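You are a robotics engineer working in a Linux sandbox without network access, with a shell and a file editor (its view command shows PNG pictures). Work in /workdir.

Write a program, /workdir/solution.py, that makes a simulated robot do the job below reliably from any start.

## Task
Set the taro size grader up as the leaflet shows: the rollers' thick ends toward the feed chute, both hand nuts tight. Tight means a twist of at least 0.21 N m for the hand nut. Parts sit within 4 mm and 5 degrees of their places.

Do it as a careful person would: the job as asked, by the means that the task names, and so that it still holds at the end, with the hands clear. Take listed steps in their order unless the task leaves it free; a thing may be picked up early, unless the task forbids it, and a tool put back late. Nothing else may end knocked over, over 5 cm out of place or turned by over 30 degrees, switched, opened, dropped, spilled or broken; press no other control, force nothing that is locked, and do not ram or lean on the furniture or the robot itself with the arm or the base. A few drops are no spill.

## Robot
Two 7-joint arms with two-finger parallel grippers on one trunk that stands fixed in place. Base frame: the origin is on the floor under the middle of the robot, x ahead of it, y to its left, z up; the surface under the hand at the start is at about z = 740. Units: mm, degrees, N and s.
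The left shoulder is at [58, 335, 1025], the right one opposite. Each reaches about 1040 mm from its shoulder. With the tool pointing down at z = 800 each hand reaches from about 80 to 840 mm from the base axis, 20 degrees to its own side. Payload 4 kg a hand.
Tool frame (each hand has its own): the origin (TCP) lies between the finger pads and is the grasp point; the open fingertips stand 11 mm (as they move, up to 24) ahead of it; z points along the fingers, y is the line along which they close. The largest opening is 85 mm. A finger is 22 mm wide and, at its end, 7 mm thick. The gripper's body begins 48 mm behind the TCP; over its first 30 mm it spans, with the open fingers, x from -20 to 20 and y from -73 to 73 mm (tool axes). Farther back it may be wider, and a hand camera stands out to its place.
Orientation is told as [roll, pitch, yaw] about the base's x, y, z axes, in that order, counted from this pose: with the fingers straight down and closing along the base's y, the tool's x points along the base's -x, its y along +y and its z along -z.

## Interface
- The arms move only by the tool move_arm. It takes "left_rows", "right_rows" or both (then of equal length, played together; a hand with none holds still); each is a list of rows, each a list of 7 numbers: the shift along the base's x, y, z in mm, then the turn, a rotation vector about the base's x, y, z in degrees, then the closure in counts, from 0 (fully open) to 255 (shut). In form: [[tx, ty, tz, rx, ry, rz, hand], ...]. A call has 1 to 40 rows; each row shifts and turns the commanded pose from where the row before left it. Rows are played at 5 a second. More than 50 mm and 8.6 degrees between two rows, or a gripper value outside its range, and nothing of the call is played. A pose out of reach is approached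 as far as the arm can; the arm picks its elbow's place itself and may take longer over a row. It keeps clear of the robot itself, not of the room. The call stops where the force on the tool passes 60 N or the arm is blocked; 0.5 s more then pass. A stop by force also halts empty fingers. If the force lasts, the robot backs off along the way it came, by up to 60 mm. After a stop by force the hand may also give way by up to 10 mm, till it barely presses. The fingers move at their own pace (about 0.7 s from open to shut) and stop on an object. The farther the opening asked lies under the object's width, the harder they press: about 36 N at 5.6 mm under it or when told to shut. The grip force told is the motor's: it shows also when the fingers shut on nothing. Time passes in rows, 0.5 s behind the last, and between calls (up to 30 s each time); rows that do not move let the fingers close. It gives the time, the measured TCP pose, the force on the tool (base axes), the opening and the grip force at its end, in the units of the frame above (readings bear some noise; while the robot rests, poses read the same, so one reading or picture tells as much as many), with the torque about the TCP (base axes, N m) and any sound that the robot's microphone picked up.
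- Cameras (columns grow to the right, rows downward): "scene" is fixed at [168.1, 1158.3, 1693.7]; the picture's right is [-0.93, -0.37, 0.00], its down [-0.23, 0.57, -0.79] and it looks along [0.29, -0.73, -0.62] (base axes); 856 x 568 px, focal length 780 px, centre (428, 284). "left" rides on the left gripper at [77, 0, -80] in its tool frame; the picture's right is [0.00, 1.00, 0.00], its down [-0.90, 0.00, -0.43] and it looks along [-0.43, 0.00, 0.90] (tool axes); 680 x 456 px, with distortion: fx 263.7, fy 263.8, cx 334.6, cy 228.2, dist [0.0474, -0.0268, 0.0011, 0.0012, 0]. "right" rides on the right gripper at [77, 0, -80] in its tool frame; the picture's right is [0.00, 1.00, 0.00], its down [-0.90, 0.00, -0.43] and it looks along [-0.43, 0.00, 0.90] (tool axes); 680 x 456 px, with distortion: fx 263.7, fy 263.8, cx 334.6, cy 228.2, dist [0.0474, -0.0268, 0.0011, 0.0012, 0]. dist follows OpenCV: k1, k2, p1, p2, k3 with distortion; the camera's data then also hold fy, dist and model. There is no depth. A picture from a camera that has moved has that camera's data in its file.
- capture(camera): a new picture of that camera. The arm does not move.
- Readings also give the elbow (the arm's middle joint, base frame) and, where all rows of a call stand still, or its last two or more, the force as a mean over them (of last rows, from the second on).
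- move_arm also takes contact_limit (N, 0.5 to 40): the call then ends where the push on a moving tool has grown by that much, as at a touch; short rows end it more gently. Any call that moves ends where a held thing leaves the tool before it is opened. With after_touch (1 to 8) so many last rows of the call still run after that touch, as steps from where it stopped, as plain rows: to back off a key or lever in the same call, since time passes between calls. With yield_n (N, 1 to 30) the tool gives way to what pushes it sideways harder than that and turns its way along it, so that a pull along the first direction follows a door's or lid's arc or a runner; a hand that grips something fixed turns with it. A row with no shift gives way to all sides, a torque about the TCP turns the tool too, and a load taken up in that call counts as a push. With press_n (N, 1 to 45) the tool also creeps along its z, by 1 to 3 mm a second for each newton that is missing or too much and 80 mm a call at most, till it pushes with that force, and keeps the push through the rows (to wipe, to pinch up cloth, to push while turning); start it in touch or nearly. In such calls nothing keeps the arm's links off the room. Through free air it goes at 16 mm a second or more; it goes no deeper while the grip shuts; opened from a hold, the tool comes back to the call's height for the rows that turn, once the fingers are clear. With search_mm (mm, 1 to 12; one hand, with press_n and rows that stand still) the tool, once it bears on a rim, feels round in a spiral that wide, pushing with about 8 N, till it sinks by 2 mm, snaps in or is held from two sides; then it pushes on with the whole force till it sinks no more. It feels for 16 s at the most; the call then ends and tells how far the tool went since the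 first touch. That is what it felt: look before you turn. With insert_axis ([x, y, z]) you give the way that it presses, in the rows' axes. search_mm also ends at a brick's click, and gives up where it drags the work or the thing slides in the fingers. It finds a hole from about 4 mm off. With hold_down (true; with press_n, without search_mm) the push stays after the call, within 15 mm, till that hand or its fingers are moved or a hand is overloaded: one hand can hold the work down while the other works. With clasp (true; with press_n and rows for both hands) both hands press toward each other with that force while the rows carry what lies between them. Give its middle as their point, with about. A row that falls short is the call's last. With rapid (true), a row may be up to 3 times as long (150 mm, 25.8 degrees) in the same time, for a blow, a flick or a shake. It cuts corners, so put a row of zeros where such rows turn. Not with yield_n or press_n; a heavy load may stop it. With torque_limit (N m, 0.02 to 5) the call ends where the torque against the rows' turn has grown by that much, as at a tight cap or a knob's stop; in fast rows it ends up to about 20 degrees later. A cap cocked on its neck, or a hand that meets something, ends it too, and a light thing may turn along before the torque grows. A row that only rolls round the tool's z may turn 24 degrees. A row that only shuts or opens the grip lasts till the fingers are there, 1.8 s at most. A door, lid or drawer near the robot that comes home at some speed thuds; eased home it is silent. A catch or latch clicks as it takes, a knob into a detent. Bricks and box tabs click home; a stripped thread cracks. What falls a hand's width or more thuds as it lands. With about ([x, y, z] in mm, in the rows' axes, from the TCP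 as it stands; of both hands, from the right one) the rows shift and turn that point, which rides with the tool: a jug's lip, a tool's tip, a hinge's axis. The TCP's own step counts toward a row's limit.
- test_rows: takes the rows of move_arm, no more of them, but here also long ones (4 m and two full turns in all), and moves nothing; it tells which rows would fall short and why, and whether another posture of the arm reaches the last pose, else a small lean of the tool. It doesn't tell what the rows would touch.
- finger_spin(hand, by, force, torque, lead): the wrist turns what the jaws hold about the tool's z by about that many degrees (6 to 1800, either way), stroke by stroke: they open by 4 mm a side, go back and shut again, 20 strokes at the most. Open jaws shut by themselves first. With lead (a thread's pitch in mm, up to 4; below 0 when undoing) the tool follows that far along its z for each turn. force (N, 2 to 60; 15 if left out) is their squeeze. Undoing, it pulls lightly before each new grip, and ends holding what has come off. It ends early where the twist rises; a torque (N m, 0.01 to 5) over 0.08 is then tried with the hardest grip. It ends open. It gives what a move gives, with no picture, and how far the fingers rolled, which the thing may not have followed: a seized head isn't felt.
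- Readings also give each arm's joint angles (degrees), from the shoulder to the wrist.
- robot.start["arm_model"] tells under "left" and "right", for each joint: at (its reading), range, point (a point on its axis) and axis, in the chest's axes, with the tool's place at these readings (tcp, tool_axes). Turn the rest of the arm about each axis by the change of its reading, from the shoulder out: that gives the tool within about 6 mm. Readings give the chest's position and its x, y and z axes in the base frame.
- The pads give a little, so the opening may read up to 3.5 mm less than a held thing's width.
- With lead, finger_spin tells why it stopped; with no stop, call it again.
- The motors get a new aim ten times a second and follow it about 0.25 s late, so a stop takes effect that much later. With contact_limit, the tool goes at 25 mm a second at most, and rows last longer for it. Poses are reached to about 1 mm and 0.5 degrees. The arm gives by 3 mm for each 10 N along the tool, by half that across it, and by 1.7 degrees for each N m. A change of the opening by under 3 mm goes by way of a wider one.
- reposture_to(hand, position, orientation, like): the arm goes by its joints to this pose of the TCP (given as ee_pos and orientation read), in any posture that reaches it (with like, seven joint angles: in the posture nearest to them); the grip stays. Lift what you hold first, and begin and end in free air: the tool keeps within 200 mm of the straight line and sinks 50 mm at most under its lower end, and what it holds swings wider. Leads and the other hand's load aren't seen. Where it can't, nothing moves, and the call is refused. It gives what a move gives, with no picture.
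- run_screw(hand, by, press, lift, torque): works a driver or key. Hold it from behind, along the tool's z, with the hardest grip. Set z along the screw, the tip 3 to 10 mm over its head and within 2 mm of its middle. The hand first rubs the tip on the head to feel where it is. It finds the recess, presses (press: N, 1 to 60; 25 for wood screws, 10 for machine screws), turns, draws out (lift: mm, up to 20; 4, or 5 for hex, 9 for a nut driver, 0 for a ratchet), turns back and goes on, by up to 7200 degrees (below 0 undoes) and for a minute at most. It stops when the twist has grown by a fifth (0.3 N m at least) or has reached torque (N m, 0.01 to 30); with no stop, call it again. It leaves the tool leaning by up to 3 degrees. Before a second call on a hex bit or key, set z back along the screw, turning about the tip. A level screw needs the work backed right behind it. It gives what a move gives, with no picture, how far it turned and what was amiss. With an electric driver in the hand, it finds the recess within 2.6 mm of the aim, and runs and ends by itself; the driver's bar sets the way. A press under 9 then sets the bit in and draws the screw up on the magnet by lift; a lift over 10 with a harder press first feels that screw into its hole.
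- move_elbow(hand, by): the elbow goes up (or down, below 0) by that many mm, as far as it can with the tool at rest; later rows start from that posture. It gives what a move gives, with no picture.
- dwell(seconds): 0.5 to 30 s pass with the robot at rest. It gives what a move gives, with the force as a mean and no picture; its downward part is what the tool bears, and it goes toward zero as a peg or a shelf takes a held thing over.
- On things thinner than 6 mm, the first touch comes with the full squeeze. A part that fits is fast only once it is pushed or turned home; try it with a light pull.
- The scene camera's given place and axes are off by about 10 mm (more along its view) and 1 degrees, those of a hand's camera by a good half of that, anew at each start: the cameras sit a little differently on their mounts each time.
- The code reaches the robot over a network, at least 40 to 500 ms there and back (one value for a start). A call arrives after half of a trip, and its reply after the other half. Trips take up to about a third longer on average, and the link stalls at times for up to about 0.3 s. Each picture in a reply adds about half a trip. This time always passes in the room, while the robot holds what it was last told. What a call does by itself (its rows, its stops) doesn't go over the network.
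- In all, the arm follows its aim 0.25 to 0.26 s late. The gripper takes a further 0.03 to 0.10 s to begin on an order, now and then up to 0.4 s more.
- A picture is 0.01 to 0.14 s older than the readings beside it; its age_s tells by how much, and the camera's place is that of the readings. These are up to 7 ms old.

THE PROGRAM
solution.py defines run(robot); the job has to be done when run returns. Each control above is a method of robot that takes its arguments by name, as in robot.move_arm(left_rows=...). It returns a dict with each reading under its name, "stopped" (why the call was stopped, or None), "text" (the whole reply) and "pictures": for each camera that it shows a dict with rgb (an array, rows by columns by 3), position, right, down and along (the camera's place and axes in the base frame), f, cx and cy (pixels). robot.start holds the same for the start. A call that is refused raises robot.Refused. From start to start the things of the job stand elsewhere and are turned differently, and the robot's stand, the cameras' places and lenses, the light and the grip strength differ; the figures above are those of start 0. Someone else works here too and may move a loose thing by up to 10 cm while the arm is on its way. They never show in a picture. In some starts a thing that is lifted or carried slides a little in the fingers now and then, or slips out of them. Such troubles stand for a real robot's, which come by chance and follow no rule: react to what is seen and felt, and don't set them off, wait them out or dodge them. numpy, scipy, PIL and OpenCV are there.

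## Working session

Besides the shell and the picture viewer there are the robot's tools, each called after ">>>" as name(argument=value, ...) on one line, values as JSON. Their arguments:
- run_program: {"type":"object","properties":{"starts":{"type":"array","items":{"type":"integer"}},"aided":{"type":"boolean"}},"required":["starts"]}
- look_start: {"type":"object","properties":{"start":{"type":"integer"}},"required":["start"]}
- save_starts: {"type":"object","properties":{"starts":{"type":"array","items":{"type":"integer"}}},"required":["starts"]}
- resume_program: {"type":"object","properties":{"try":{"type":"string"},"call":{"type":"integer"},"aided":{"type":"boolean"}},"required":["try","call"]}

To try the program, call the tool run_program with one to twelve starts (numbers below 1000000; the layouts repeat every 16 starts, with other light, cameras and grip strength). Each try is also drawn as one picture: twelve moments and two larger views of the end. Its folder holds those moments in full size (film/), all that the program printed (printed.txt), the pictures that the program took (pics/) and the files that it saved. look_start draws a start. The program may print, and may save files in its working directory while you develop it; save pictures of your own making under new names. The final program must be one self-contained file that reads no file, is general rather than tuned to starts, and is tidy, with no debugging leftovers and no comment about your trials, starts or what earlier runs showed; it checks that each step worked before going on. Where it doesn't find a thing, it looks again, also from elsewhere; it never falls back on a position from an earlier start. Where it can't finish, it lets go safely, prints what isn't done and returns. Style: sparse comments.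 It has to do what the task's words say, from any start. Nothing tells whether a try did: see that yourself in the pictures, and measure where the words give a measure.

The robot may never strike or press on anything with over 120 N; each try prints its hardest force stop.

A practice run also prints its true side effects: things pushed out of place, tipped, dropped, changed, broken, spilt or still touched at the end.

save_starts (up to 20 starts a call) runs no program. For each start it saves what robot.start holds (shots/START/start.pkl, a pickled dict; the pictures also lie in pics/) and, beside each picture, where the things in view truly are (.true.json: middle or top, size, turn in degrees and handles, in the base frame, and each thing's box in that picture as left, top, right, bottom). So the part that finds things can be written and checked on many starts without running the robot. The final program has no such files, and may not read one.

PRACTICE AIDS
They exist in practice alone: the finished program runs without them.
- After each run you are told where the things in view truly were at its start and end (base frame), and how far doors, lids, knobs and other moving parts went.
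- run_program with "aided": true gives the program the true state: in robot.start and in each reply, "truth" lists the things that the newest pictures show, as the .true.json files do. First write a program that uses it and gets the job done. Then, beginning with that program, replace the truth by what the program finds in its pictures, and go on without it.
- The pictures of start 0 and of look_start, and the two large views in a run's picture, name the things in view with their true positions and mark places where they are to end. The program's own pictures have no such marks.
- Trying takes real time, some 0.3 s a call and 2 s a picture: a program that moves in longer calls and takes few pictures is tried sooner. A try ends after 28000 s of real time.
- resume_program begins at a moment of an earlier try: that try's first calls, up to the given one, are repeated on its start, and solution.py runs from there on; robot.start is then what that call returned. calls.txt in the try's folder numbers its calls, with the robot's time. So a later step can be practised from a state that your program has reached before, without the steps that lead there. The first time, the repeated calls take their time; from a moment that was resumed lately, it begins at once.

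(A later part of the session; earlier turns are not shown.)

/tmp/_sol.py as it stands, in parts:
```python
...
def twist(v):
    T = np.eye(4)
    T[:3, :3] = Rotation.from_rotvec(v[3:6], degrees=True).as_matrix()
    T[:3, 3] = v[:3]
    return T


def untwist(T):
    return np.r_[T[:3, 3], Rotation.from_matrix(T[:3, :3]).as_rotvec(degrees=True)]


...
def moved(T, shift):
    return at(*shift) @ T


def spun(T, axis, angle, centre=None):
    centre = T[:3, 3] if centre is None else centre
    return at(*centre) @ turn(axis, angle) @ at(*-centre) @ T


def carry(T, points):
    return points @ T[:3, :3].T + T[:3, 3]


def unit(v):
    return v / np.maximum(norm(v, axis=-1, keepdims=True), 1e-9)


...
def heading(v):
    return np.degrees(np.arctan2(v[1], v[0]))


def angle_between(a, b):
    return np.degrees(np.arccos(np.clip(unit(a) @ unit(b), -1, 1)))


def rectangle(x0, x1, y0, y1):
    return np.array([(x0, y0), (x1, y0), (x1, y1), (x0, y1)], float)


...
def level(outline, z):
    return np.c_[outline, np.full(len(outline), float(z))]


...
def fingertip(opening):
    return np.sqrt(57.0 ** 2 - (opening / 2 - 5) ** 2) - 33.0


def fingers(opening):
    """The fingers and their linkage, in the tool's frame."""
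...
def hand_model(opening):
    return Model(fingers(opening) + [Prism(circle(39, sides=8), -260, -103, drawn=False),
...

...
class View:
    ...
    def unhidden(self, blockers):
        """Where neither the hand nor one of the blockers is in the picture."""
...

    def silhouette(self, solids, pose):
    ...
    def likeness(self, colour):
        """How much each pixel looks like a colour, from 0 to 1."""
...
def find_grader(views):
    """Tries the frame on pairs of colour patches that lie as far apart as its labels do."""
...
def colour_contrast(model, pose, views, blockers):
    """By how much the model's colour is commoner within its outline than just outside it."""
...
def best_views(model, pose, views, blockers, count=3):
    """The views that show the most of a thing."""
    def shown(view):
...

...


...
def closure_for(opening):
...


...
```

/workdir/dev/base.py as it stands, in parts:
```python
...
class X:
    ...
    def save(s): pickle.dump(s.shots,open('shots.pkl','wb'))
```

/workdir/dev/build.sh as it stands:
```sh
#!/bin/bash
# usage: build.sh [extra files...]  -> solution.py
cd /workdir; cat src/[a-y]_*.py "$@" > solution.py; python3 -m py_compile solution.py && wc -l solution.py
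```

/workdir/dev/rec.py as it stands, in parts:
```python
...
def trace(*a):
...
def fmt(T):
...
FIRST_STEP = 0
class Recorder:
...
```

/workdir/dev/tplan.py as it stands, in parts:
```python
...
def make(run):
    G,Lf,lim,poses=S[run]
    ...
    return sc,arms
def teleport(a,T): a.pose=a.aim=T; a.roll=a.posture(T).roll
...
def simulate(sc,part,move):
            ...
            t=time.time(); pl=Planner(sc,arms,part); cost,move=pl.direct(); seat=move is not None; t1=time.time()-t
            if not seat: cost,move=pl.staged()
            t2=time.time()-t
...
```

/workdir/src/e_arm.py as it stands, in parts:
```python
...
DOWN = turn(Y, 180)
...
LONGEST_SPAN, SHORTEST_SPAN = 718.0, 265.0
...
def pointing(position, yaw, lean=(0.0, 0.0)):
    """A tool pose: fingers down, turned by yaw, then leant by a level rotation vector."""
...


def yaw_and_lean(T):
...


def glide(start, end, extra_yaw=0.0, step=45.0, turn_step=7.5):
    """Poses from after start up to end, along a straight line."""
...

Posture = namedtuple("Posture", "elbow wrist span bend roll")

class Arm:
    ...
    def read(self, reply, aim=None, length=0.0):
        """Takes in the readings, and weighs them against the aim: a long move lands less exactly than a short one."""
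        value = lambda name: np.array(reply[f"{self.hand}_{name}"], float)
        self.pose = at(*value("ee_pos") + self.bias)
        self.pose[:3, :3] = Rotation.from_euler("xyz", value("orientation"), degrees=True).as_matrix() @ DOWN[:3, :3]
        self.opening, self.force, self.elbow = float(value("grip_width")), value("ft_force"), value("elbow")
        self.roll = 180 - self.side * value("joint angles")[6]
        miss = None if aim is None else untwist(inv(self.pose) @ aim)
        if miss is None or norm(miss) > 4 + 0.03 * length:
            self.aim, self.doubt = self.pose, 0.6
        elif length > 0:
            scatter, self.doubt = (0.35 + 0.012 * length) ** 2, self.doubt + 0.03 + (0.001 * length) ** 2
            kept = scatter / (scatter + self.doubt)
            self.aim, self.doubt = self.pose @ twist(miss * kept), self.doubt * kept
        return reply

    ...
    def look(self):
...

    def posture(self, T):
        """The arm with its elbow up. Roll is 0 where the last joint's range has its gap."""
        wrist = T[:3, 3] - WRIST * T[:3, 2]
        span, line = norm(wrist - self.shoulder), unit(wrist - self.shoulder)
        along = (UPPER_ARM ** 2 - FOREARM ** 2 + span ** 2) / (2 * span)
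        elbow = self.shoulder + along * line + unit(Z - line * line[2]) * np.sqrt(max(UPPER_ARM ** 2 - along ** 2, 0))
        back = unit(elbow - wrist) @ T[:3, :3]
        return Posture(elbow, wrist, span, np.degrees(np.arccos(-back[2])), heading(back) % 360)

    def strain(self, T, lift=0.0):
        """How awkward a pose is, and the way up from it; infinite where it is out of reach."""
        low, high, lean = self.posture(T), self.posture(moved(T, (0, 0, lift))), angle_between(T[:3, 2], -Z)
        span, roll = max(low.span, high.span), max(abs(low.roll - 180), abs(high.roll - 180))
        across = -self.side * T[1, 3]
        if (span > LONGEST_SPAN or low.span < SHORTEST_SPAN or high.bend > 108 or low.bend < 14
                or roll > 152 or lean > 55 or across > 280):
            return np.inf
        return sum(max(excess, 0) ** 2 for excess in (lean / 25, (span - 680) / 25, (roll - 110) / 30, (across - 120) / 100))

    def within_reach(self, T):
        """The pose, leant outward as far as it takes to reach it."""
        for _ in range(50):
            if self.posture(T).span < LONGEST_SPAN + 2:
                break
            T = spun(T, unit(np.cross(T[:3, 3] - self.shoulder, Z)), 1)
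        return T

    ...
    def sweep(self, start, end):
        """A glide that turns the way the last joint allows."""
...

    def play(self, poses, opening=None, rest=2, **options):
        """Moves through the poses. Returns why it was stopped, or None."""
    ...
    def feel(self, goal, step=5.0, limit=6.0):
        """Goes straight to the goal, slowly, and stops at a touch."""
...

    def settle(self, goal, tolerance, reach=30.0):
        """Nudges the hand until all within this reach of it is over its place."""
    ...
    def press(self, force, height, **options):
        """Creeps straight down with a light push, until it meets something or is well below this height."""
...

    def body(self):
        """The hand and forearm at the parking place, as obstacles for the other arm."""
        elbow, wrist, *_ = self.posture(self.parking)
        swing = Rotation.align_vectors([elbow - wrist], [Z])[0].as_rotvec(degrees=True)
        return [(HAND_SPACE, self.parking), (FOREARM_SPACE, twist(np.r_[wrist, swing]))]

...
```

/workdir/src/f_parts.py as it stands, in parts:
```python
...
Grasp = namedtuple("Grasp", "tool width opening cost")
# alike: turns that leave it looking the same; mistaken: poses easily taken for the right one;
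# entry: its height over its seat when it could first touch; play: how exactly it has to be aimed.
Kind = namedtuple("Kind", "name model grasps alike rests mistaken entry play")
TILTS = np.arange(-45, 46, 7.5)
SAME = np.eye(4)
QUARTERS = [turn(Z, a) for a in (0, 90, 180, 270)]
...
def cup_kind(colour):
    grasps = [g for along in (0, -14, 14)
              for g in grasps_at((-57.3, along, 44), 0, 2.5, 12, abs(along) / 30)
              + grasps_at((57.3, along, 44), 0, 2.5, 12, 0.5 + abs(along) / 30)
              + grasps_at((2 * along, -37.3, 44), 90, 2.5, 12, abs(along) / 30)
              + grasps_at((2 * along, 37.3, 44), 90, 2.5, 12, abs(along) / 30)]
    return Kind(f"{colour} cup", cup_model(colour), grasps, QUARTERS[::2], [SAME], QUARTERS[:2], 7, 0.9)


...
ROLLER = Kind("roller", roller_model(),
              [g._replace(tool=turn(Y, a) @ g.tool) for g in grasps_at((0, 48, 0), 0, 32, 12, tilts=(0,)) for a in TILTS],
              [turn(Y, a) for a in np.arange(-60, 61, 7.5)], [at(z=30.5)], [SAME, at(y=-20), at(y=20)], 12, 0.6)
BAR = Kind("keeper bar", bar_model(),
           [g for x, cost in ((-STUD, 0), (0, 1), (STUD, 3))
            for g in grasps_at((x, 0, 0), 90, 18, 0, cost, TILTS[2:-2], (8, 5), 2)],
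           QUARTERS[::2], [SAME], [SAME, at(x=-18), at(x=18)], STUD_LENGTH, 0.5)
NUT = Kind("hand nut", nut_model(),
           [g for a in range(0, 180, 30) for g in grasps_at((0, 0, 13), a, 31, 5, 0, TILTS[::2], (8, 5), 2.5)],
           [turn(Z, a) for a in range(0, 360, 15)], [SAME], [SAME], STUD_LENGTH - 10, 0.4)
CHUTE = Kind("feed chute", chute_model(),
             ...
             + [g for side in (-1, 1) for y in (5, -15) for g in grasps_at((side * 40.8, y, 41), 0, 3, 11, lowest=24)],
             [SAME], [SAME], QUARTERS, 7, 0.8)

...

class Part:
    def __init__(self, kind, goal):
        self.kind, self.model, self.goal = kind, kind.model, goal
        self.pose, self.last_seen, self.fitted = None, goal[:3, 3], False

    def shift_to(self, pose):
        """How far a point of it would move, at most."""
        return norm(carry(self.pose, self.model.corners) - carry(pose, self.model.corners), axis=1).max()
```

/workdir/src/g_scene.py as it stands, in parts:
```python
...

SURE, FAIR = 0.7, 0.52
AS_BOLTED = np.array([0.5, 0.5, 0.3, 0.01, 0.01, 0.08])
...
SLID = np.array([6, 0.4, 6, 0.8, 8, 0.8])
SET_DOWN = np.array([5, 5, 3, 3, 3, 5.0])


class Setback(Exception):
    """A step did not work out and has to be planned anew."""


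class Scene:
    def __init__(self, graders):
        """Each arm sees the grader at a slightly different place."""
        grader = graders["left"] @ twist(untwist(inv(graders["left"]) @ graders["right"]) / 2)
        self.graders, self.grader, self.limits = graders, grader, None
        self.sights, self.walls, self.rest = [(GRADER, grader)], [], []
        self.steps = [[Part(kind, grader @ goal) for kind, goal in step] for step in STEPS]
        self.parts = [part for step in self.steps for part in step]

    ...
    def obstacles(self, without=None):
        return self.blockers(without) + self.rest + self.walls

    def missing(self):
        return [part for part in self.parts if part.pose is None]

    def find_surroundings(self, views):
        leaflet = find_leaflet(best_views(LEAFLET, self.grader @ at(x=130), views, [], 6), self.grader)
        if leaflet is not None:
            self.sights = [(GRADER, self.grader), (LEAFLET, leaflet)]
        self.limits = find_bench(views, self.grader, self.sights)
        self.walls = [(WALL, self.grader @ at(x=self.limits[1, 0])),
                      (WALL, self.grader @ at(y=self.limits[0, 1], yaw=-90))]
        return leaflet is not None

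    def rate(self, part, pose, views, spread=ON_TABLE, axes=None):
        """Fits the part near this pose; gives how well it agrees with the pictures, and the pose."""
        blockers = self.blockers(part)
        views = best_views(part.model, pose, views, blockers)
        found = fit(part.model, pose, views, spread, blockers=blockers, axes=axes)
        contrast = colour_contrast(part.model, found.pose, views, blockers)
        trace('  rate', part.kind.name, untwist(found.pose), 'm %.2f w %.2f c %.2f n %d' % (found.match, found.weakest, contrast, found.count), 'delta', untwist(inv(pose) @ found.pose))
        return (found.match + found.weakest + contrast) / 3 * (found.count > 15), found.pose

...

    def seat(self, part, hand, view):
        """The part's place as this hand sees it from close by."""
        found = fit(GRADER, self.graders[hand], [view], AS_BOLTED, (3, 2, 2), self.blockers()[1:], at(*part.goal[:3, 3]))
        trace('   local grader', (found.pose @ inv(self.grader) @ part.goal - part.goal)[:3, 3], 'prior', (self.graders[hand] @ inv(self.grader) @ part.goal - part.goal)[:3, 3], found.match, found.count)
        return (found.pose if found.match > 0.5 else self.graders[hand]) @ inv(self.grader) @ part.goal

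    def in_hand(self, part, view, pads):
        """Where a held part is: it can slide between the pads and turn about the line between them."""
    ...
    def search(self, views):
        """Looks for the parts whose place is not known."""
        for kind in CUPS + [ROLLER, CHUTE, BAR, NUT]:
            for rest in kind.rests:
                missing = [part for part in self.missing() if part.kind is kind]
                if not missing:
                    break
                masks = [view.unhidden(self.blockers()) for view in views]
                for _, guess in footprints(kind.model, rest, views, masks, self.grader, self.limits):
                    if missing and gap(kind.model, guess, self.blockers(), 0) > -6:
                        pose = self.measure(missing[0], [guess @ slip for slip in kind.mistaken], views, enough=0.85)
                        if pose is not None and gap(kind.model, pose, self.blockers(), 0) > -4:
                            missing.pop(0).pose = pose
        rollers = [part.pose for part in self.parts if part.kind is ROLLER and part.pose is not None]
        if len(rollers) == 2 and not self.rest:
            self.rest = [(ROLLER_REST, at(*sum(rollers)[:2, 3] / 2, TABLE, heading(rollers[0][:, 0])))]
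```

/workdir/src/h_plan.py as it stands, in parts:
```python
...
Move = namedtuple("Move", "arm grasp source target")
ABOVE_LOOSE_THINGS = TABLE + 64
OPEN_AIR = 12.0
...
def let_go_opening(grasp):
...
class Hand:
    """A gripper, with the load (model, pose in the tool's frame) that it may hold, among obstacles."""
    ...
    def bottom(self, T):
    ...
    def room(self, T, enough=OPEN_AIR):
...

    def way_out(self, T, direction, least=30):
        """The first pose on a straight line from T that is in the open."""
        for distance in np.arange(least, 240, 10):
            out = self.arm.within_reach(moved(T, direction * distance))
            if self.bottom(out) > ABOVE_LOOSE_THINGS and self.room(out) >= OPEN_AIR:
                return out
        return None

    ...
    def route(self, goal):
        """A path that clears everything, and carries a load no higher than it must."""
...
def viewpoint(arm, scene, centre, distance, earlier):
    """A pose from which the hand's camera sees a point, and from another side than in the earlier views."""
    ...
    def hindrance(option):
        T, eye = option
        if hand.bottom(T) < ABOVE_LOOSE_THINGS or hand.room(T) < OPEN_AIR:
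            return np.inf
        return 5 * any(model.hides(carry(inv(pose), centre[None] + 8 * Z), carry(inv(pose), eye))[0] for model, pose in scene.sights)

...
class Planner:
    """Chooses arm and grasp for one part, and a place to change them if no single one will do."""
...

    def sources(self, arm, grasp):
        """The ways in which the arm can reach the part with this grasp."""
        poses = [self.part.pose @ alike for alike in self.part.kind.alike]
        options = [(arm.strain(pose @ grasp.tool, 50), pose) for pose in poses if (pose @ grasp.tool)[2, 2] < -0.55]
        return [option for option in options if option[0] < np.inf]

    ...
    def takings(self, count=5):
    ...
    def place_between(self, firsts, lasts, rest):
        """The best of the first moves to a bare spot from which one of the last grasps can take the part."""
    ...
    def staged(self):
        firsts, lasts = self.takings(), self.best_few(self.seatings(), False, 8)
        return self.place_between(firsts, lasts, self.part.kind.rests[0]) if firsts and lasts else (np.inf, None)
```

```bash
cd /workdir && python3 - <<'E'
import re
def sub(path, old, new, count=1):
    s=open(path).read(); assert s.count(old)>=1,(path,old); open(path,'w').write(s.replace(old,new,count))
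p='src/e_arm.py'
sub(p,'"elbow wrist span bend roll")','"elbow wrist span bend slack roll")')
sub(p,'''        self.roll = 180 - self.side * value("joint angles")[6]
''','''        self.roll, self.flipped = 180 - self.side * value("joint angles")[6], value("joint angles")[5] < 0
''')
sub(p,'''        """The arm with its elbow up. Roll is 0 where the last joint's range has its gap."""''',
'''        """The arm with its elbow up.

        Slack is how much farther out the tool can lean before the wrist flips; roll is 0 in the last joint's gap.
        """''')
sub(p,'''        return Posture(elbow, wrist, span, np.degrees(np.arccos(-back[2])), heading(back) % 360)''',
'''        upright = np.array([-Z, unit(line * (1, 1, 0))])
        slack = heading(upright @ (wrist - elbow)) - heading(upright @ T[:3, 2])
        return Posture(elbow, wrist, span, np.degrees(np.arccos(-back[2])), slack, heading(back) % 360)''')
sub(p,"or low.bend < 14\n","or low.slack < 10\n")
sub(p,'''        return sum(max(excess, 0) ** 2 for excess in (lean / 25, (span - 680) / 25, (roll - 110) / 30, (across - 120) / 100))''',
'''        excesses = lean / 25, (span - 680) / 25, (roll - 110) / 30, (across - 120) / 100, (22 - low.slack) / 10
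        return sum(max(excess, 0) ** 2 for excess in excesses)''')
sub(p,'''        """The pose, leant outward as far as it takes to reach it."""
        for _ in range(50):
            if self.posture(T).span < LONGEST_SPAN + 2:
                break
            T = spun(T, unit(np.cross(T[:3, 3] - self.shoulder, Z)), 1)
''','''        """The pose, leant out or in as far as it takes to reach it."""
        for _ in range(50):
            posture = self.posture(T)
            lean = int(posture.span > LONGEST_SPAN + 2) - int(posture.slack < 8)
            if not lean:
                break
            T = spun(T, unit(np.cross(T[:3, 3] - self.shoulder, Z)), lean)
''')
sub(p,'''    def body(self):''','''    def holds(self, width):
        return abs(self.opening - width) < min(4, 0.6 * width)

    def unwind(self):
        """Goes to the parking place by its joints, into the usual posture."""
        angles = Rotation.from_matrix((self.parking @ DOWN)[:3, :3]).as_euler("xyz", degrees=True)
        self.read(self.robot.reposture_to(hand=self.hand, position=self.parking[:3, 3].tolist(),
                                          orientation=angles.tolist(), like=[0, 0, 0, 110, 0, 70, 0]))

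    def body(self):''')

p='src/f_parts.py'
sub(p,'''# alike: turns that leave it looking the same; mistaken: poses easily taken for the right one;
# entry: its height over its seat when it could first touch; play: how exactly it has to be aimed.
Kind = namedtuple("Kind", "name model grasps alike rests mistaken entry play")''',
'''# alike: turns that leave it looking the same; mistaken: poses easily taken for the right one;
# marks: points that tell where it is; entry: its height over its seat when it could first touch;
# play: how exactly it has to be aimed.
Kind = namedtuple("Kind", "name model grasps alike rests mistaken marks entry play")''')
sub(p,"QUARTERS[::2], [SAME], QUARTERS[:2], 7, 0.9)","QUARTERS[::2], [SAME], QUARTERS[:2],\n                level(rectangle(-58, 58, -38, 38), 56), 7, 0.9)")
sub(p,"[SAME, at(y=-20), at(y=20)], 12, 0.6)","[SAME, at(y=-20), at(y=20)],\n              np.outer((-180, 180), Y), 12, 0.6)")
sub(p,"[SAME, at(x=-18), at(x=18)], STUD_LENGTH, 0.5)","[SAME, at(x=-18), at(x=18)], np.outer((-STUD, STUD), X) + 10 * Z, STUD_LENGTH, 0.5)")
sub(p,"[SAME], [SAME], STUD_LENGTH - 10, 0.4)","[SAME], [SAME], np.outer((5, 19), Z), STUD_LENGTH - 10, 0.4)")
sub(p,"[SAME], [SAME], QUARTERS, 7, 0.8)","[SAME], [SAME], QUARTERS, level(rectangle(-42, 42, -43, 43), 52), 7, 0.8)")
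s=open(p).read()
s=s[:s.index('class Part:')]+'''class Part:
    def __init__(self, kind, goal):
        self.kind, self.model, self.goal = kind, kind.model, goal
        self.pose = self.last_seen = None
        self.fitted, self.sought, self.failed = False, False, []

    def shift_to(self, pose):
        return norm(carry(self.pose, self.kind.marks) - carry(pose, self.kind.marks), axis=1).max()

    def lose(self):
        self.pose, self.last_seen, self.fitted = None, carry(self.pose, self.model.centre), False

    def lies_flat(self):
        """Whether it is known to rest level, at a known height."""
        return any(abs(self.pose[2] - rest[2] - (0, 0, 0, TABLE)).max() < 1e-3 for rest in self.kind.rests)

    def reluctance(self, arm, grasp):
        """An extra cost for grasps like those that have failed."""
        return sum(4 for hand, tool in self.failed if hand == arm.hand and norm(untwist(inv(tool) @ grasp.tool)) < 25)
'''
open(p,'w').write(s)

p='src/h_plan.py'
sub(p,'''        options = [(arm.strain(pose @ grasp.tool, 50), pose) for pose in poses if (pose @ grasp.tool)[2, 2] < -0.55]
        return [option for option in options if option[0] < np.inf]''',
'''        options = [(arm.strain(pose @ grasp.tool, 50), pose) for pose in poses if (pose @ grasp.tool)[2, 2] < -0.55]
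        return [(cost + self.part.reluctance(arm, grasp), pose) for cost, pose in options if cost < np.inf]''')
sub(p,'''    def way_out(self, T, direction, least=30):''','''    def in_the_open(self, T):
        return self.bottom(T) > ABOVE_LOOSE_THINGS and self.room(T) >= OPEN_AIR

    def way_out(self, T, direction, least=30):''')
sub(p,"if self.bottom(out) > ABOVE_LOOSE_THINGS and self.room(out) >= OPEN_AIR:","if self.in_the_open(out):")
sub(p,"if hand.bottom(T) < ABOVE_LOOSE_THINGS or hand.room(T) < OPEN_AIR:","if not hand.in_the_open(T):")

p='src/g_scene.py'
s=open(p).read()
a=s.index('    def rate(self'); b=s.index('    def seat(self')
s=s[:a]+'''    def rate(self, part, pose, views, spread, reaches):
        """Fits the part near this pose; gives how well it agrees with the pictures, and the pose."""
        blockers = self.blockers(part)
        views = best_views(part.model, pose, views, blockers)
        found = fit(part.model, pose, views, spread, reaches, blockers)
        contrast = colour_contrast(part.model, found.pose, views, blockers)
        trace('  rate', part.kind.name, len(reaches), untwist(found.pose), 'm %.2f w %.2f c %.2f n %d' % (found.match, found.weakest, contrast, found.count), 'delta', untwist(inv(pose) @ found.pose))
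        return Rating((found.match + found.weakest + contrast) / 3 * (found.count > 15), found.pose)

    def measure(self, part, guesses, views, spread=ON_TABLE):
        """The part's pose, from the best of the guesses; None if it is not to be seen there."""
        best = Rating(0, guesses[0])
        for guess in guesses:
            if best.score < SURE:
                best = better(best, self.rate(part, guess, views, spread, COARSE))
        for guess in [guesses[0]] + [moved(best.pose, 3 * side) for side in (X, -X, Y, -Y)]:
            if 0.3 < best.score < SURE:
                best = better(best, self.rate(part, guess, views, spread, FINE))
        return best.pose if best.score > FAIR else None

    def confirm(self, part, view):
        """Measures a part anew, and loses track of loose ones that are gone. Tells whether all is as it was."""
        spread = ON_TABLE if part.lies_flat() else SET_DOWN
        pose = self.measure(part, [part.pose @ slip for slip in part.kind.mistaken], [view], spread)
        gone = [other for other in self.parts if other is not part and self.has_gone(other, view)]
        unchanged = pose is not None and part.shift_to(pose) < 6 and not gone
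        for other in gone + [part] * (pose is None):
            other.lose()
        part.pose = pose
        return unchanged

    def has_gone(self, part, view):
        if part.fitted or part.pose is None:
            return False
        outline = view.silhouette(part.model.solids, part.pose)
        shown = outline * view.unhidden(self.blockers(part))
        if shown.sum() < max(300, 0.6 * outline.sum()):
            return False
        share = view.likeness(part.model.colour_name)[shown > 0].mean()
        trace('  there', part.kind.name, '%.2f' % share, shown.sum())
        return share < 0.2

    def verify(self, part, views):
        """Tells whether a part sits in its place; else notes where it is, if it is near."""
        close = self.rate(part, part.pose, views, SEATED, FINE)
        if close.score < SURE:
            loose = self.rate(part, part.pose, views, SET_DOWN, COARSE)
            close = loose if loose.score > close.score + 0.05 else close
        if close.score < 0.45:
            part.lose()
            return False
        shift, part.pose = part.shift_to(close.pose), part.pose if part.shift_to(close.pose) < 3.5 else close.pose
        trace('VERIFY', part.kind.name, '%.2f %.1f' % (close.score, shift))
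        return shift < 3.5

'''+s[b:]
s=s.replace("SURE, FAIR = 0.7, 0.52","SURE, FAIR = 0.8, 0.52\nCOARSE, FINE = (16, 10, 6, 4, 2.5, 2), (4, 2.5, 2, 2)")
s=s.replace('''SET_DOWN = np.array([5, 5, 3, 3, 3, 5.0])
''','''SET_DOWN = np.array([5, 5, 3, 3, 3, 5.0])
SEATED = np.array([1.5, 1.5, 1, 1, 1, 1.0])
Rating = namedtuple("Rating", "score pose")


def better(first, second):
    return second if second.score > first.score else first
''')
s=s.replace(", views, enough=0.85)",", views)")
open(p,'w').write(s)
E
cat > src/i_job.py <<'E'


# ---------------------------------------------------------------- the job

TIGHT, PITCH = 0.38, 1.25
MOST_SETBACKS = 12


def check(stopped):
    if stopped:
        raise Setback(stopped)


class Job:
    def __init__(self, robot):
        self.robot = robot
        self.arms = [Arm(robot, hand) for hand in HANDS]
        for arm, other in zip(self.arms, self.arms[::-1]):
            arm.neighbour = other.body()
        self.scene, self.busy = None, self.arms[0]
        self.held = self.grasp = None

    # moving and looking

    def hand(self, arm, opening=0):
        load = (self.held.model, inv(self.grasp.tool)) if self.held and arm is self.busy else None
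        return Hand(arm, self.scene.obstacles(self.held) if self.scene else [], max(arm.opening, opening), load)

    def go(self, arm, goal, opening=None):
        """Moves one hand, once the other is out of the way."""
        if goal is None:
            raise Setback("there is no room for the hand")
        if arm is not self.busy:
            self.travel(self.busy, self.busy.parking)
        self.busy = arm
        self.travel(arm, goal, opening)

    def travel(self, arm, goal, opening=None):
        poses = self.hand(arm, opening or 0).route(goal) if self.scene else arm.sweep(arm.aim, goal)
        check(arm.travel(poses, opening, most_turn=45 if arm.side < 0 else 100))

    def withdraw(self, direction, least=30):
        """Moves the hand carefully out into the open."""
        arm = self.busy
        out = self.hand(arm).way_out(arm.aim, direction, least)
        out = arm.within_reach(moved(arm.aim, direction * least)) if out is None else out
        poses = glide(arm.aim, out, step=12, turn_step=3)
        check(arm.play(poses[:1], rest=0, contact_limit=15) or arm.play(poses[1:]))

    def look_from(self, arm, pose):
        self.go(arm, arm.within_reach(pose), 85)
        return arm.look()

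    def look_at(self, arm, centre, distance, earlier):
        """Adds a view of a point to the earlier ones, if the hand can get to see it."""
        pose = viewpoint(arm, self.scene, centre, distance, earlier[-3:])
        return earlier if pose is None else earlier + [self.look_from(arm, pose)]

    def survey(self, shift):
        """Finds the grader, corrects both cameras' mounts on it, and finds all else."""
        views, close, self.scene = [], [], None
        for arm in self.arms[::-1]:
            self.travel(arm, moved(arm.aim, Z * max(1040 - arm.aim[2, 3], 0)))
            self.travel(arm, arm.parking)
        for arm in self.arms:
            views.append(self.look_from(arm, moved(arm.parking, (60, -50 * arm.side, 0))))
            for x, y, z in ((680, 330, 1060), (540, 60, 1080)):
                close.append(self.look_from(arm, pointing((x - shift, arm.side * (y - shift), z), 180, (0, -25))))
            grader = find_grader(close[-2:]) if arm is self.arms[0] else grader
            if grader is None:
                raise Setback("the grader is not to be seen")
            for y, yaw, lean in ((-40, 90, 12), (120, 0, 5), (200, -90, 8), (330, 0, 0)):
                close.append(self.look_from(arm, grader @ pointing((-50, arm.side * y, 225), 180 + arm.side * yaw, (0, -lean))))
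            views.append(self.look_from(arm, pointing((380, arm.side * 60, 1030), 180, (0, -10))))
        grader = fit(GRADER, grader, close, reaches=(10, 10, 6, 4, 2.5), calibrate=True).pose
        own = {arm.hand: fit(GRADER, grader, [v for v in close if v.mount is arm.mount], reaches=(2.5, 2, 2), calibrate=True)
               for arm in self.arms}
        scene = Scene({hand: found.pose for hand, found in own.items()})
        trace('grader', untwist(scene.grader), [a.mount for a in self.arms], [(untwist(f.pose), f.match) for f in own.values()])
        if min(found.match for found in own.values()) < 0.5 or not scene.find_surroundings(views + close):
            raise Setback("the grader and its leaflet are not seen clearly")
        scene.search(views + close)
        self.scene = scene

    def look_round(self, part):
        """Looks for a part from several sides of where it last was, then all over the bench."""
        scene, views, part.sought = self.scene, [], True
        last = scene.grader[:3, 3] if part.last_seen is None else part.last_seen
        corner, size = scene.limits[0], scene.limits[1] - scene.limits[0]
        bench = carry(scene.grader, level(corner + size * np.mgrid[0.2:0.8:3j, 0.1:0.9:5j].reshape(2, -1).T, 0))
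        for spot in [last] * 4 + sorted(bench, key=lambda point: norm(point - last)):
            arm = min(self.arms, key=lambda a: norm(a.shoulder - spot) - 100 * (a is self.busy))
            views = self.look_at(arm, np.r_[spot[:2], TABLE + 30], 210, views)
            if len(views) > 1:
                scene.search(views[-6:])
            if part.pose is not None:
                return

    def look_closely(self, part):
        """Checks from two sides that a fitted part sits in its place."""
        arm, centre = self.busy, carry(part.pose, part.model.centre)
        views = [arm.look()] if norm(arm.pose[:3, 3] - centre) < 100 + part.model.radius else []
        for _ in range(2 - len(views)):
            views = self.look_at(arm, centre, 70 + 0.4 * part.model.radius, views)
        part.fitted = self.scene.verify(part, views)

    def unconfirmed(self, parts):
        """Those of the fitted parts that pictures from above do not show in their places."""
        views = []
        for y in (-140, 30, 200):
            views = self.look_at(self.busy, carry(self.scene.grader, np.array([-20, y, 100])), 170, views)
        ratings = [self.scene.rate(part, part.pose, views, SEATED, FINE) for part in parts]
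        return [part for part, seen in zip(parts, ratings) if seen.score < 0.4 or part.shift_to(seen.pose) > 3.5]

    # handling a part

    def grip(self, part, move):
        arm, grasp, part.pose = move.arm, move.grasp, move.source
        tool = part.pose @ grasp.tool
        self.go(arm, Hand(arm, self.scene.obstacles(), grasp.opening).way_out(tool, -tool[:3, 2], 45), grasp.opening)
        if not self.scene.confirm(part, arm.look()):
            raise Surprise("things are not where they were")
        tool = part.pose @ grasp.tool
        near = tool @ at(z=-32)
        check(arm.feel(near) or arm.settle(near, 1.5 * part.kind.play))
        stopped = arm.feel(tool, step=3)
        trace('at grasp', untwist(inv(tool) @ arm.pose))
        if stopped and norm((arm.pose - tool)[:3, 3]) > 3:
            part.lose()
            raise Setback(stopped)
        arm.settle(tool, 1.5 * part.kind.play)
        miss = untwist(inv(tool) @ arm.pose)
        arm.play([], opening=0, rest=3)
        trace('closed', arm.opening, arm.force, miss)
        if not arm.holds(grasp.width):
            part.lose()
            arm.play([], opening=grasp.opening, rest=3)
            raise Setback("the fingers did not close on it")
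        self.held, self.grasp = part, grasp._replace(tool=grasp.tool @ twist(miss * (1, 0, 1, 0, 1, 0)))

    def check_hold(self, view):
        """Measures how the part sits in the fingers. Gives how far it has slid; None if that is not to be seen."""
        arm, part = self.busy, self.held
        part.pose = arm.pose @ inv(self.grasp.tool)
        pose = self.scene.in_hand(part, view, arm.pose @ at(z=fingertip(self.grasp.width) - 10))
        if pose is None:
            return None
        slid, part.pose, self.grasp = part.shift_to(pose), pose, self.grasp._replace(tool=inv(pose) @ arm.pose)
        return slid

    def hover(self, target):
        """Carries the part to above its target. Gives a view of it there; None if it does not show the part."""
        arm = self.busy
        for _ in range(3):
            if not Planner(self.scene, self.arms, self.held).can_put(arm, self.grasp, target):
                raise Setback("it has slid too far in the fingers")
            self.go(arm, self.hand(arm).way_out(target @ self.grasp.tool, Z))
            view = arm.look()
            slid = self.check_hold(view)
            if slid is None or slid < 5:
                break
        return None if slid is None else view

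    def set_down(self, target):
        arm, part = self.busy, self.held
        self.hover(target)
        tool = target @ self.grasp.tool
        if not arm.feel(moved(tool, 5 * Z), limit=4):
            check(arm.press(2.5, tool[2, 3]))
        if not arm.holds(self.grasp.width):
            raise Setback("it has left the fingers")
        self.let_go(target)
        self.scene.confirm(part, arm.look())

    def seat(self):
        """Lowers the held part into its place, and lets it feel its way in where it catches."""
        arm, part = self.busy, self.held
        depth = 9.5 if part.kind is NUT else 2.5
        for _ in range(3):
            view = self.hover(part.goal)
            if view is None:
                raise Setback("it is not in the fingers as it was")
            target = self.scene.seat(part, arm.hand, view)
            tool = target @ self.grasp.tool
            over, floor = moved(tool, Z * (part.kind.entry + 3)), tool[2, 3]
            if over[2, 3] < arm.aim[2, 3] - 30:
                check(arm.settle(moved(tool, Z * (arm.aim[2, 3] - floor)), 1.2))
            check(arm.feel(over) or arm.settle(over, part.kind.play, 1.2 * part.model.radius))
            trace('over', (arm.pose - over)[:3, 3], untwist(inv(over) @ arm.pose)[3:], arm.force)
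            check(arm.press(2.5, floor))
            trace('down', (arm.pose - tool)[:3, 3], untwist(inv(tool) @ arm.pose)[3:], arm.force, self.robot.last[arm.hand + '_torque'])
            if arm.pose[2, 3] > floor + depth:
                if part.kind in (BAR, NUT) and arm.pose[2, 3] > floor + part.kind.entry - 6:
                    check(arm.play([], rest=3, press_n=6, search_mm=4, insert_axis=[0, 0, -1]) or arm.press(2.5, floor))
                else:
                    check(arm.press(3, floor, yield_n=1))
                trace('yielded', (arm.pose - tool)[:3, 3], untwist(inv(tool) @ arm.pose)[3:], arm.force, self.robot.last[arm.hand + '_torque'])
            if arm.pose[2, 3] < floor + depth and arm.holds(self.grasp.width):
                return target
            self.withdraw(Z, 10)
        raise Setback("it does not go in")

    def tighten(self, target):
        """Spins the nut down until the twist is reached, and tries that twist once more."""
        arm, part, axis = self.busy, self.held, target[:3, 3]
        part.pose, self.held = target, None
        centred = pointing(np.r_[axis[:2], arm.pose[2, 3]], yaw_and_lean(arm.pose)[0])
        if norm(untwist(inv(centred) @ arm.pose)) > 2.5:
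            arm.play([], opening=42, rest=3)
            check(arm.feel(centred) or arm.settle(centred, 0.8))
        reached = 0
        for _ in range(7):
            reply = arm.read(self.robot.finger_spin(hand=arm.hand, by=90 if reached else 720, torque=TIGHT, lead=PITCH))
            trace('spin', (arm.pose - target @ self.grasp.tool)[:3, 3], arm.opening, arm.force, arm.roll)
            if reply["stopped"] and "torque asked" not in reply["stopped"]:
                break
            reached = reached + 1 if reply["stopped"] else 0
            if reached == 2:
                return
        part.lose()
        raise Setback("the nut does not tighten")

    def let_go(self, target=None):
        arm, part, self.held = self.busy, self.held, None
        arm.play([], opening=max(let_go_opening(self.grasp), arm.opening), rest=3)
        trace('opened', arm.opening, arm.force)
        if part:
            part.pose = target
        self.withdraw(-arm.pose[:3, 2], 45)

    def carry_out(self, part, move):
        on_stud = part.kind is NUT and norm((part.pose - part.goal)[:2, 3]) < 4 and part.shift_to(part.goal) < 10
        self.grip(part, move)
        if not on_stud:
            self.withdraw(Z)
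            trace('lifted', move.arm.opening, move.arm.force, self.robot.last[move.arm.hand + '_torque'])
        if move.target is not part.goal and not on_stud:
            return self.set_down(move.target)
        target = self.scene.goal_for(part, move.arm.hand) if on_stud else self.seat()
        if part.kind is NUT:
            self.tighten(target)
        part.fitted = True
        self.let_go(target)
        self.look_closely(part)

    def clear_hands(self):
        """After a setback: sets down what is still held, and gets the hand into the open."""
        arm, part = self.busy, self.held
        if part:
            arm.play([], rest=3)
            part.pose = arm.pose @ inv(self.grasp.tool)
            if not arm.holds(self.grasp.width):
                self.held = None
                part.lose()
                self.withdraw(Z, 60)
        if self.held:
            try:
                self.withdraw(Z, 10)
                self.check_hold(arm.look())
                self.set_down(Planner(self.scene, self.arms, part).put_aside(arm, self.grasp))
            except Setback:
                if self.held and arm.holds(self.grasp.width):
                    arm.feel(moved(arm.aim, Z * (TABLE - self.hand(arm).bottom(arm.aim))), limit=4)
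                    part.pose = arm.pose @ inv(self.grasp.tool)
                    self.let_go(part.pose)
                    part.lose()
                raise
        elif not self.hand(arm).in_the_open(arm.aim):
            self.withdraw(-arm.pose[:3, 2])
        if arm.flipped:
            check(arm.play([arm.within_reach(moved(arm.aim, Z * max(1120 - arm.aim[2, 3], 0)))]))
            arm.unwind()

    # the steps

    def next_move(self, step):
        """The next part to take, and what to do with it."""
        scene, waiting = self.scene, [part for part in step if not part.fitted]
        loose = [part for part in scene.parts if not part.fitted and part.pose is not None]

        def planner(part, obstacles=None):
            return Planner(scene, self.arms, part, obstacles)

        def aside(parts):
            return ((part, planner(part).staged()) for part in parts)

        def shut_in(part):
            after = [(p.model, p.goal if p in step else p.pose) for p in scene.parts if p is not part and p.pose is not None]
            return not planner(part, after + scene.fixtures()).takings(1)

        def in_the_way(other):
            return any(planner(part, [o for o in scene.obstacles(part) if o[1] is not other.pose]).takings(1)
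                       for part in waiting if other is not part and not planner(part).takings(1))

        def direct():
            if len(waiting) == 2 and waiting[0].kind is waiting[1].kind:
                totals = []
                for _ in range(2):
                    waiting[0].pose, waiting[1].pose = waiting[1].pose, waiting[0].pose
                    totals.append(sum(min(planner(part).direct()[0], 30) for part in waiting))
                if totals[0] < totals[1]:
                    waiting[0].pose, waiting[1].pose = waiting[1].pose, waiting[0].pose
            for part in waiting:
                yield part, planner(part).direct()[1]

        early = (part for part in loose if part not in step and len(waiting) == len(step) and shut_in(part))
        for part, move in itertools.chain(aside(early), direct(), aside(waiting), aside(filter(in_the_way, loose))):
            if move:
                return part, move
        for part in waiting:
            part.lose()
        raise Setback("no grasp reaches it")

    def advance(self, step):
        """Does the next piece of a step. Tells whether the step is done."""
        if all(part.fitted for part in step):
            for part in self.unconfirmed(step):
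                self.look_closely(part)
            return all(part.fitted for part in step)
        for part in self.scene.missing():
            if part.pose is None and (part in step or not part.sought):
                self.look_round(part)
            if part.pose is None and part in step:
                raise Setback(f"the {part.kind.name} is not to be seen")
        part, move = self.next_move(step)
        trace('PLAN', part.kind.name, move.arm.hand, 'seat' if move.target is part.goal else 'stage', fmt(move.source @ move.grasp.tool), '->', fmt(move.target @ move.grasp.tool), move.grasp.opening)
        try:
            self.carry_out(part, move)
        except Setback as setback:
            part.failed += [(move.arm.hand, move.grasp.tool)] * (not isinstance(setback, Surprise))
            raise
        return False

    def attempt(self, action, *arguments):
        try:
            return action(*arguments)
        except (Setback, self.robot.Refused) as setback:
            trace('SETBACK', setback)
            self.robot.capture(camera='scene')
            print("setback:", str(setback).split(";")[0])
            self.upset = True
            return False

    def do_step(self, step):
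        for _ in range(2 * len(step) + MOST_SETBACKS):
            if self.attempt(lambda: self.clear_hands() or self.advance(step)):
                return True
        return False

    def work(self):
        """Gives what is left undone."""
        for shift in (0, 50, -40):
            if self.scene is None:
                self.attempt(self.survey, shift)
        if self.scene is None:
            return ["everything: the grader was not found"]
        if all(self.do_step(step) for step in self.scene.steps[FIRST_STEP:]):
            doubts = self.attempt(self.unconfirmed, self.scene.parts[FIRST_STEP and 6:]) or []
        else:
            doubts = []
        for _ in range(4):
            if self.attempt(lambda: self.clear_hands() or self.travel(self.busy, self.busy.parking) or True):
                break
        return ([f"{part.kind.name} is not fitted" for part in self.scene.parts if not part.fitted]
                + [f"{part.kind.name} is no longer seen in its place" for part in doubts])
E
python3 - <<'E'
def sub(path, old, new, count=1):
    s=open(path).read(); assert s.count(old)>=1,(path,old); open(path,'w').write(s.replace(old,new,count))
p='/workdir/src/g_scene.py'
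sub(p,'''class Scene:''','''class Surprise(Setback):
    """Things have been moved."""


class Scene:''')
sub(p,'''        return self.blockers(without) + self.rest + self.walls
''','''        return self.blockers(without) + self.rest + self.walls

    def fixtures(self):
        return self.sights + self.rest + self.walls

    def goal_for(self, part, hand):
        return self.graders[hand] @ inv(self.grader) @ part.goal
''')
p='/workdir/src/h_plan.py'
sub(p,'''    def sources(self, arm, grasp):''','''    def can_put(self, arm, grasp, target):
        tool = target @ grasp.tool
        hand = Hand(arm, self.obstacles, grasp.width)
        return (hand.room(tool) > -0.5 and hand.bottom(tool) > TABLE - 0.5
                and angle_between(arm.within_reach(tool)[:3, 2], tool[:3, 2]) < 2.5)

    def sources(self, arm, grasp):''')
sub(p,'''        return self.place_between(firsts, lasts, self.part.kind.rests[0]) if firsts and lasts else (np.inf, None)''',
'''        return self.place_between(firsts, lasts, self.part.kind.rests[0])[1] if firsts and lasts else None

    def put_aside(self, arm, grasp):
        """A bare spot for a part that is held."""
        for rest in self.part.kind.rests:
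            move = self.place_between([(0, Move(arm, grasp, None, None))], [], rest)[1]
            if move:
                return move.target
        raise Setback("there is nowhere to put it")''')
E
cat > dev/run1.py <<'E'
def run(robot):
    try:
        print(Job(Recorder(robot)).work())
    except Exception:
        trace(traceback.format_exc()); print(traceback.format_exc()[-300:])
E
dev/build.sh dev/rec.py dev/run1.py
```

```text
1740 solution.py
```

```bash
cd /workdir && python3 - <<'E'
def sub(path, old, new, count=1):
    s=open(path).read(); assert s.count(old)>=1,(path,old); open(path,'w').write(s.replace(old,new,count))
p='src/i_job.py'
sub(p,'''                    totals.append(sum(min(planner(part).direct()[0], 30) for part in waiting))
''','''                    totals.append(sum(min(planner(part).direct()[0], 30) + 100 * (norm((part.pose - other.goal)[:3, 3]) < 40)
                                      for part, other in zip(waiting, waiting[::-1])))
''')
sub(p,'''        for arm in self.arms[::-1]:
            self.travel(arm, moved''','''        for arm in self.arms[::-1]:
            arm.mount[:] = 0
            self.travel(arm, moved''')
sub(p,'''            trace('spin',''','''            arm.closure = closure_for(arm.opening)
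            trace('spin',''')
sub(p,"            self.upset = True\n","")
sub(p,"last = scene.grader[:3, 3] if part.last_seen is None else part.last_seen","last = carry(part.last_pose, part.model.centre)")
p='src/f_parts.py'
sub(p,"        self.pose = self.last_seen = None\n","        self.pose, self.last_pose = None, goal\n")
sub(p,"self.pose, self.last_seen, self.fitted = None, carry(self.pose, self.model.centre), False","self.pose, self.last_pose, self.fitted = None, self.pose, False")
p='src/h_plan.py'
sub(p,"hand.room(tool) > -0.5 and hand.bottom(tool) > TABLE - 0.5","hand.room(tool) > -2 and hand.bottom(tool) > TABLE - 2")
p='src/g_scene.py'
sub(p,'''        rollers = [part.pose''','''        for part in self.missing():
            if part.last_pose is not part.goal and part.last_pose[2, 3] > TABLE + 3:
                part.pose = self.measure(part, [part.last_pose, part.goal], views, SET_DOWN)
        rollers = [part.pose''')
p='dev/tplan.py'
sub(p,"if not seat: cost,move=pl.staged()","if not seat: cost,move=0,pl.staged()")
E
cat > dev/tjob.py <<'E'
# offline run of Job.next_move + routes
import time,sys
exec(open('dev/tplan.py').read().split("if __name__")[0])
def trace(*a): pass
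for run in S:
    if len(sys.argv)>1 and run.split('start')[1] not in sys.argv[1:]: continue
    sc,arms=make(run); job=Job.__new__(Job); job.scene,job.arms=sc,arms; out=[]; t=time.time()
    r=[p.pose for p in sc.parts if p.kind is ROLLER]; sc.rest=[(ROLLER_REST, at(*sum(r)[:2, 3] / 2, TABLE, heading(r[0][:, 0])))]
    for step in sc.steps:
        for _ in range(9):
            if all(p.fitted for p in step): break
            try: part,move=job.next_move(step)
            except Setback as e:
                out.append('NOPLAN '+step[0].kind.name)
                for p in step: p.pose=p.goal; p.fitted=True
                break
            for a in arms:
                if a is not move.arm: teleport(a,a.parking)
            msg=simulate(sc,part,move); part.fitted=move.target is part.goal
            out.append(part.kind.name.split()[-1][:3]+move.arm.hand[0].upper()+('' if part.fitted else '*')+(' FAIL' if 'FAIL' in msg else ':'+msg.split()[3]))
    print(run.split('start')[1],' '.join(out),'cpu %.0f'%(time.time()-t),flush=True)
E
python3 -c "
import pickle; print(list(pickle.load(open('/tmp/scenes.pkl','rb'))))"
export OMP_NUM_THREADS=1; (python3 dev/tjob.py 14 3 5 15 17 6 > /tmp/o1 2>&1 &  python3 dev/tjob.py 0 2 4 7 10 8 9 > /tmp/o2 2>&1; wait); cat /tmp/o1 /tmp/o2
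```

```text
['runs/007_start10', 'runs/007_start14', 'runs/007_start15', 'runs/007_start17', 'runs/007_start2', 'runs/007_start3', 'runs/007_start5', 'runs/007_start7']
Still running in the background as job /tmp/bash_jobs.1000/131773a0d715 (pid 3862).
```

```bash
cat /tmp/o1 /tmp/o2
```

```text
14 cupR:181 cupR:169 cupR:91 cupR:174 rolL:163 rolL:165 barL:180 barL:180 nutL:180 NOPLAN hand nut chuL:182 cpu 126
15 cupR:181 cupR:175 cupR:85 cupR:165 rolR:163 rolR:166 barL:180 barR:180 nutL:180 nutR:180 chuL*:69 chuL:181 cpu 114
17 cupR:180 cupR:160 cupR:90 cupR:165 rolL:163 rolL:166 barL:180 barL:180 nutL*:70 nutL:180 nutL*:159 nutR:180 chuL:181 cpu 152
3 cupR:181 cupR:175 cupR:84 cupR:165 rolL:163 rolL:167 barL:180 barL:180 nutL:180 nutL*:159 nutR:180 chuL:181 cpu 114
10 cupR:181 cupR:159 cupR:85 cupR:166 rolR:163 rolR:164 barL:180 barL*:174 barR:180 nutL:180 nutL*:159 nutR:180 chuL:182 cpu 142
2 cupR:181 cupR:159 cupR:98 cupR:165 rolL:163 rolL:165 barL:180 barR:180 nutL:180 nutL*:70 nutR:180 chuL:181 cpu 130
7 cupR:181 cupR:175 cupR:90 cupR:165 rolR:163 rolR:164 barL:180 barR:180 nutR:180 nutL*:70 nutL:180 chuL:181 cpu 149
```

```bash
cd /workdir; sleep 20; cat /tmp/o1 /tmp/o2 | grep "^5"; kill -- -$(cat /tmp/bash_jobs.1000/131773a0d715/pid) 2>/dev/null; cat > /tmp/t.py <<'E'
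exec(open('dev/tplan.py').read().split("if __name__")[0])
for run in ('runs/007_start14','runs/007_start5'):
    sc,arms=make(run)
    print(untwist(sc.grader), untwist(sc.sights[1][1]))
    for p in sc.parts[6:]:
        t=time.time(); pl=Planner(sc,arms,p); tk=pl.takings(2)
        print(p.kind.name,p.pose[:3,3],[(round(c,1),m.arm.hand,fmt(m.source@m.grasp.tool),m.grasp.opening) for c,m in tk],'%.1f'%(time.time()-t))
E
OMP_NUM_THREADS=1 python3 /tmp/t.py; ls runs/007_start14 runs/007_start14/film
```

```text
[693.9   24.89 740.    -0.    -0.    -0.01] [833.16  65.08 740.    -0.    -0.     0.  ]
keeper bar [551.69 404.3  740.  ] [(np.float64(0.4), 'left', '(521,467,765 y-64 l0,0)', 34), (np.float64(0.4), 'left', '(521,467,765 y115 l0,0)', 34)] 0.8
keeper bar [381.88 346.19 740.  ] [(np.float64(0.4), 'left', '(449,329,765 y166 l0,0)', 34), (np.float64(0.6), 'left', '(452,328,766 y166 l1,7)', 34)] 0.4
hand nut [731.9  531.46 740.  ] [(np.float64(0.8), 'left', '(727,533,770 y149 l-7,-12)', 47), (np.float64(0.8), 'left', '(730,526,770 y-105 l14,-3)', 47)] 2.6
hand nut [788.82 118.47 740.  ] [] 2.6
feed chute [726.76 396.48 740.  ] [(np.float64(0.1), 'left', '(718,439,793 y170 l0,0)', 23), (np.float64(0.2), 'left', '(717,439,793 y170 l-1,-7)', 23)] 0.3
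[694.5   26.28 740.    -0.    -0.    -0.03] [800.97  96.78 740.    -0.    -0.    -3.84]
keeper bar [483.75 479.17 740.  ] [(np.float64(0.4), 'left', '(427,520,765 y143 l0,0)', 34), (np.float64(0.4), 'left', '(540,437,765 y143 l0,0)', 34)] 0.5
keeper bar [412.36 338.56 740.  ] [(np.float64(0.4), 'left', '(479,356,765 y-164 l0,0)', 34), (np.float64(0.6), 'left', '(347,321,766 y-164 l-1,7)', 34)] 0.3
hand nut [614.27 337.8  740.  ] [(np.float64(0.9), 'left', '(613,342,770 y-78 l-14,-2)', 47), (np.float64(1.3), 'left', '(614,342,770 y-93 l-14,0)', 47)] 3.8
hand nut [366.75 -35.16 740.  ] [(np.float64(0.4), 'left', '(366,-35,771 y-175 l0,0)', 47), (np.float64(0.4), 'left', '(366,-35,771 y-160 l0,0)', 47), (np.float64(0.4), 'right', '(366,-35,771 y-175 l0,0)', 47), (np.float64(0.4), 'right', '(366,-35,771 y-160 l0,0)', 47)] 3.2
feed chute [726.58 489.01 740.  ] [(np.float64(0.1), 'left', '(703,454,793 y153 l0,0)', 23), (np.float64(0.1), 'left', '(721,445,793 y153 l0,0)', 23)] 0.2
runs/007_start14:
calls.txt
film
film.png
log.pkl
pics
printed.txt
solution.py

runs/007_start14/film:
00_0s.png
01_8s.png
02_21s.png
03_30s.png
04_42s.png
05_49s.png
06_65s.png
07_72s.png
08_83s.png
09_88s.png
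10_94s.png
11_95s.png
```

```bash
cd /workdir; cat > /tmp/t.py <<'E'
exec(open('dev/tplan.py').read().split("if __name__")[0])
sc,arms=make('runs/007_start14'); p=sc.parts[9]; pl=Planner(sc,arms,p); rows=[]
for arm in arms:
  for g in p.kind.grasps:
    for c,pose in pl.sources(arm,g):
        tool=pose@g.tool; h=Hand(arm,pl.obstacles+[(p.model,pose)],g.opening)
        rows.append((h.room(tool),arm,g,pose,c))
rows.sort(key=lambda r:-r[0])
seen=set()
for room,arm,g,pose,c in rows[:200]:
    tool=pose@g.tool; k=(arm.hand,fmt(tool),g.opening)
    if k in seen: continue
    seen.add(k)
    if len(seen)>8: break
    print('%.1f'%room,k,'%.1f'%c,[(i,round(gap(hand_model(g.opening),tool,[o]),1)) for i,o in enumerate(pl.obstacles+[(p.model,pose)]) if gap(hand_model(g.opening),tool,[o])<12])
E
OMP_NUM_THREADS=1 python3 /tmp/t.py; python3 - <<'E'
from PIL import Image
import glob
f=sorted(glob.glob('/workdir/runs/007_start14/pics/*_left.png'))
print(f)
ims=[Image.open(x) for x in f[3:7]]
W=Image.new('RGB',(1360,912))
for k,im in enumerate(ims): W.paste(im,(680*(k%2),456*(k//2)))
W.save('/tmp/a.png')
E
```

```text
2.4 ('left', '(785,121,770 y143 l-8,-12)', 47) 0.5 [(0, np.float64(2.4)), (14, np.float64(8.2))]
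2.4 ('left', '(784,116,770 y-156 l6,-13)', 47) 1.4 [(0, np.float64(2.4)), (14, np.float64(8.2))]
2.4 ('left', '(784,116,770 y23 l6,-13)', 47) 1.9 [(0, np.float64(2.4)), (14, np.float64(8.2))]
2.4 ('left', '(784,117,770 y-171 l2,-14)', 47) 0.6 [(0, np.float64(2.4)), (14, np.float64(8.2))]
2.4 ('left', '(784,117,770 y8 l2,-14)', 47) 2.3 [(0, np.float64(2.4)), (14, np.float64(8.2))]
1.9 ('left', '(784,118,770 y173 l-1,-14)', 47) 0.4 [(0, np.float64(1.9)), (14, np.float64(8.2))]
1.5 ('left', '(785,121,770 y143 l-8,-12)', 41) 0.5 [(0, np.float64(1.5)), (14, np.float64(5.2))]
1.5 ('left', '(784,118,770 y173 l-1,-14)', 41) 0.4 [(0, np.float64(1.5)), (14, np.float64(5.2))]
['/workdir/runs/007_start14/pics/000_left.png', '/workdir/runs/007_start14/pics/011_left.png', '/workdir/runs/007_start14/pics/015_left.png', '/workdir/runs/007_start14/pics/017_left.png', '/workdir/runs/007_start14/pics/020_left.png', '/workdir/runs/007_start14/pics/024_left.png', '/workdir/runs/007_start14/pics/028_left.png', '/workdir/runs/007_start14/pics/030_left.png', '/workdir/runs/007_start14/pics/033_left.png']
```

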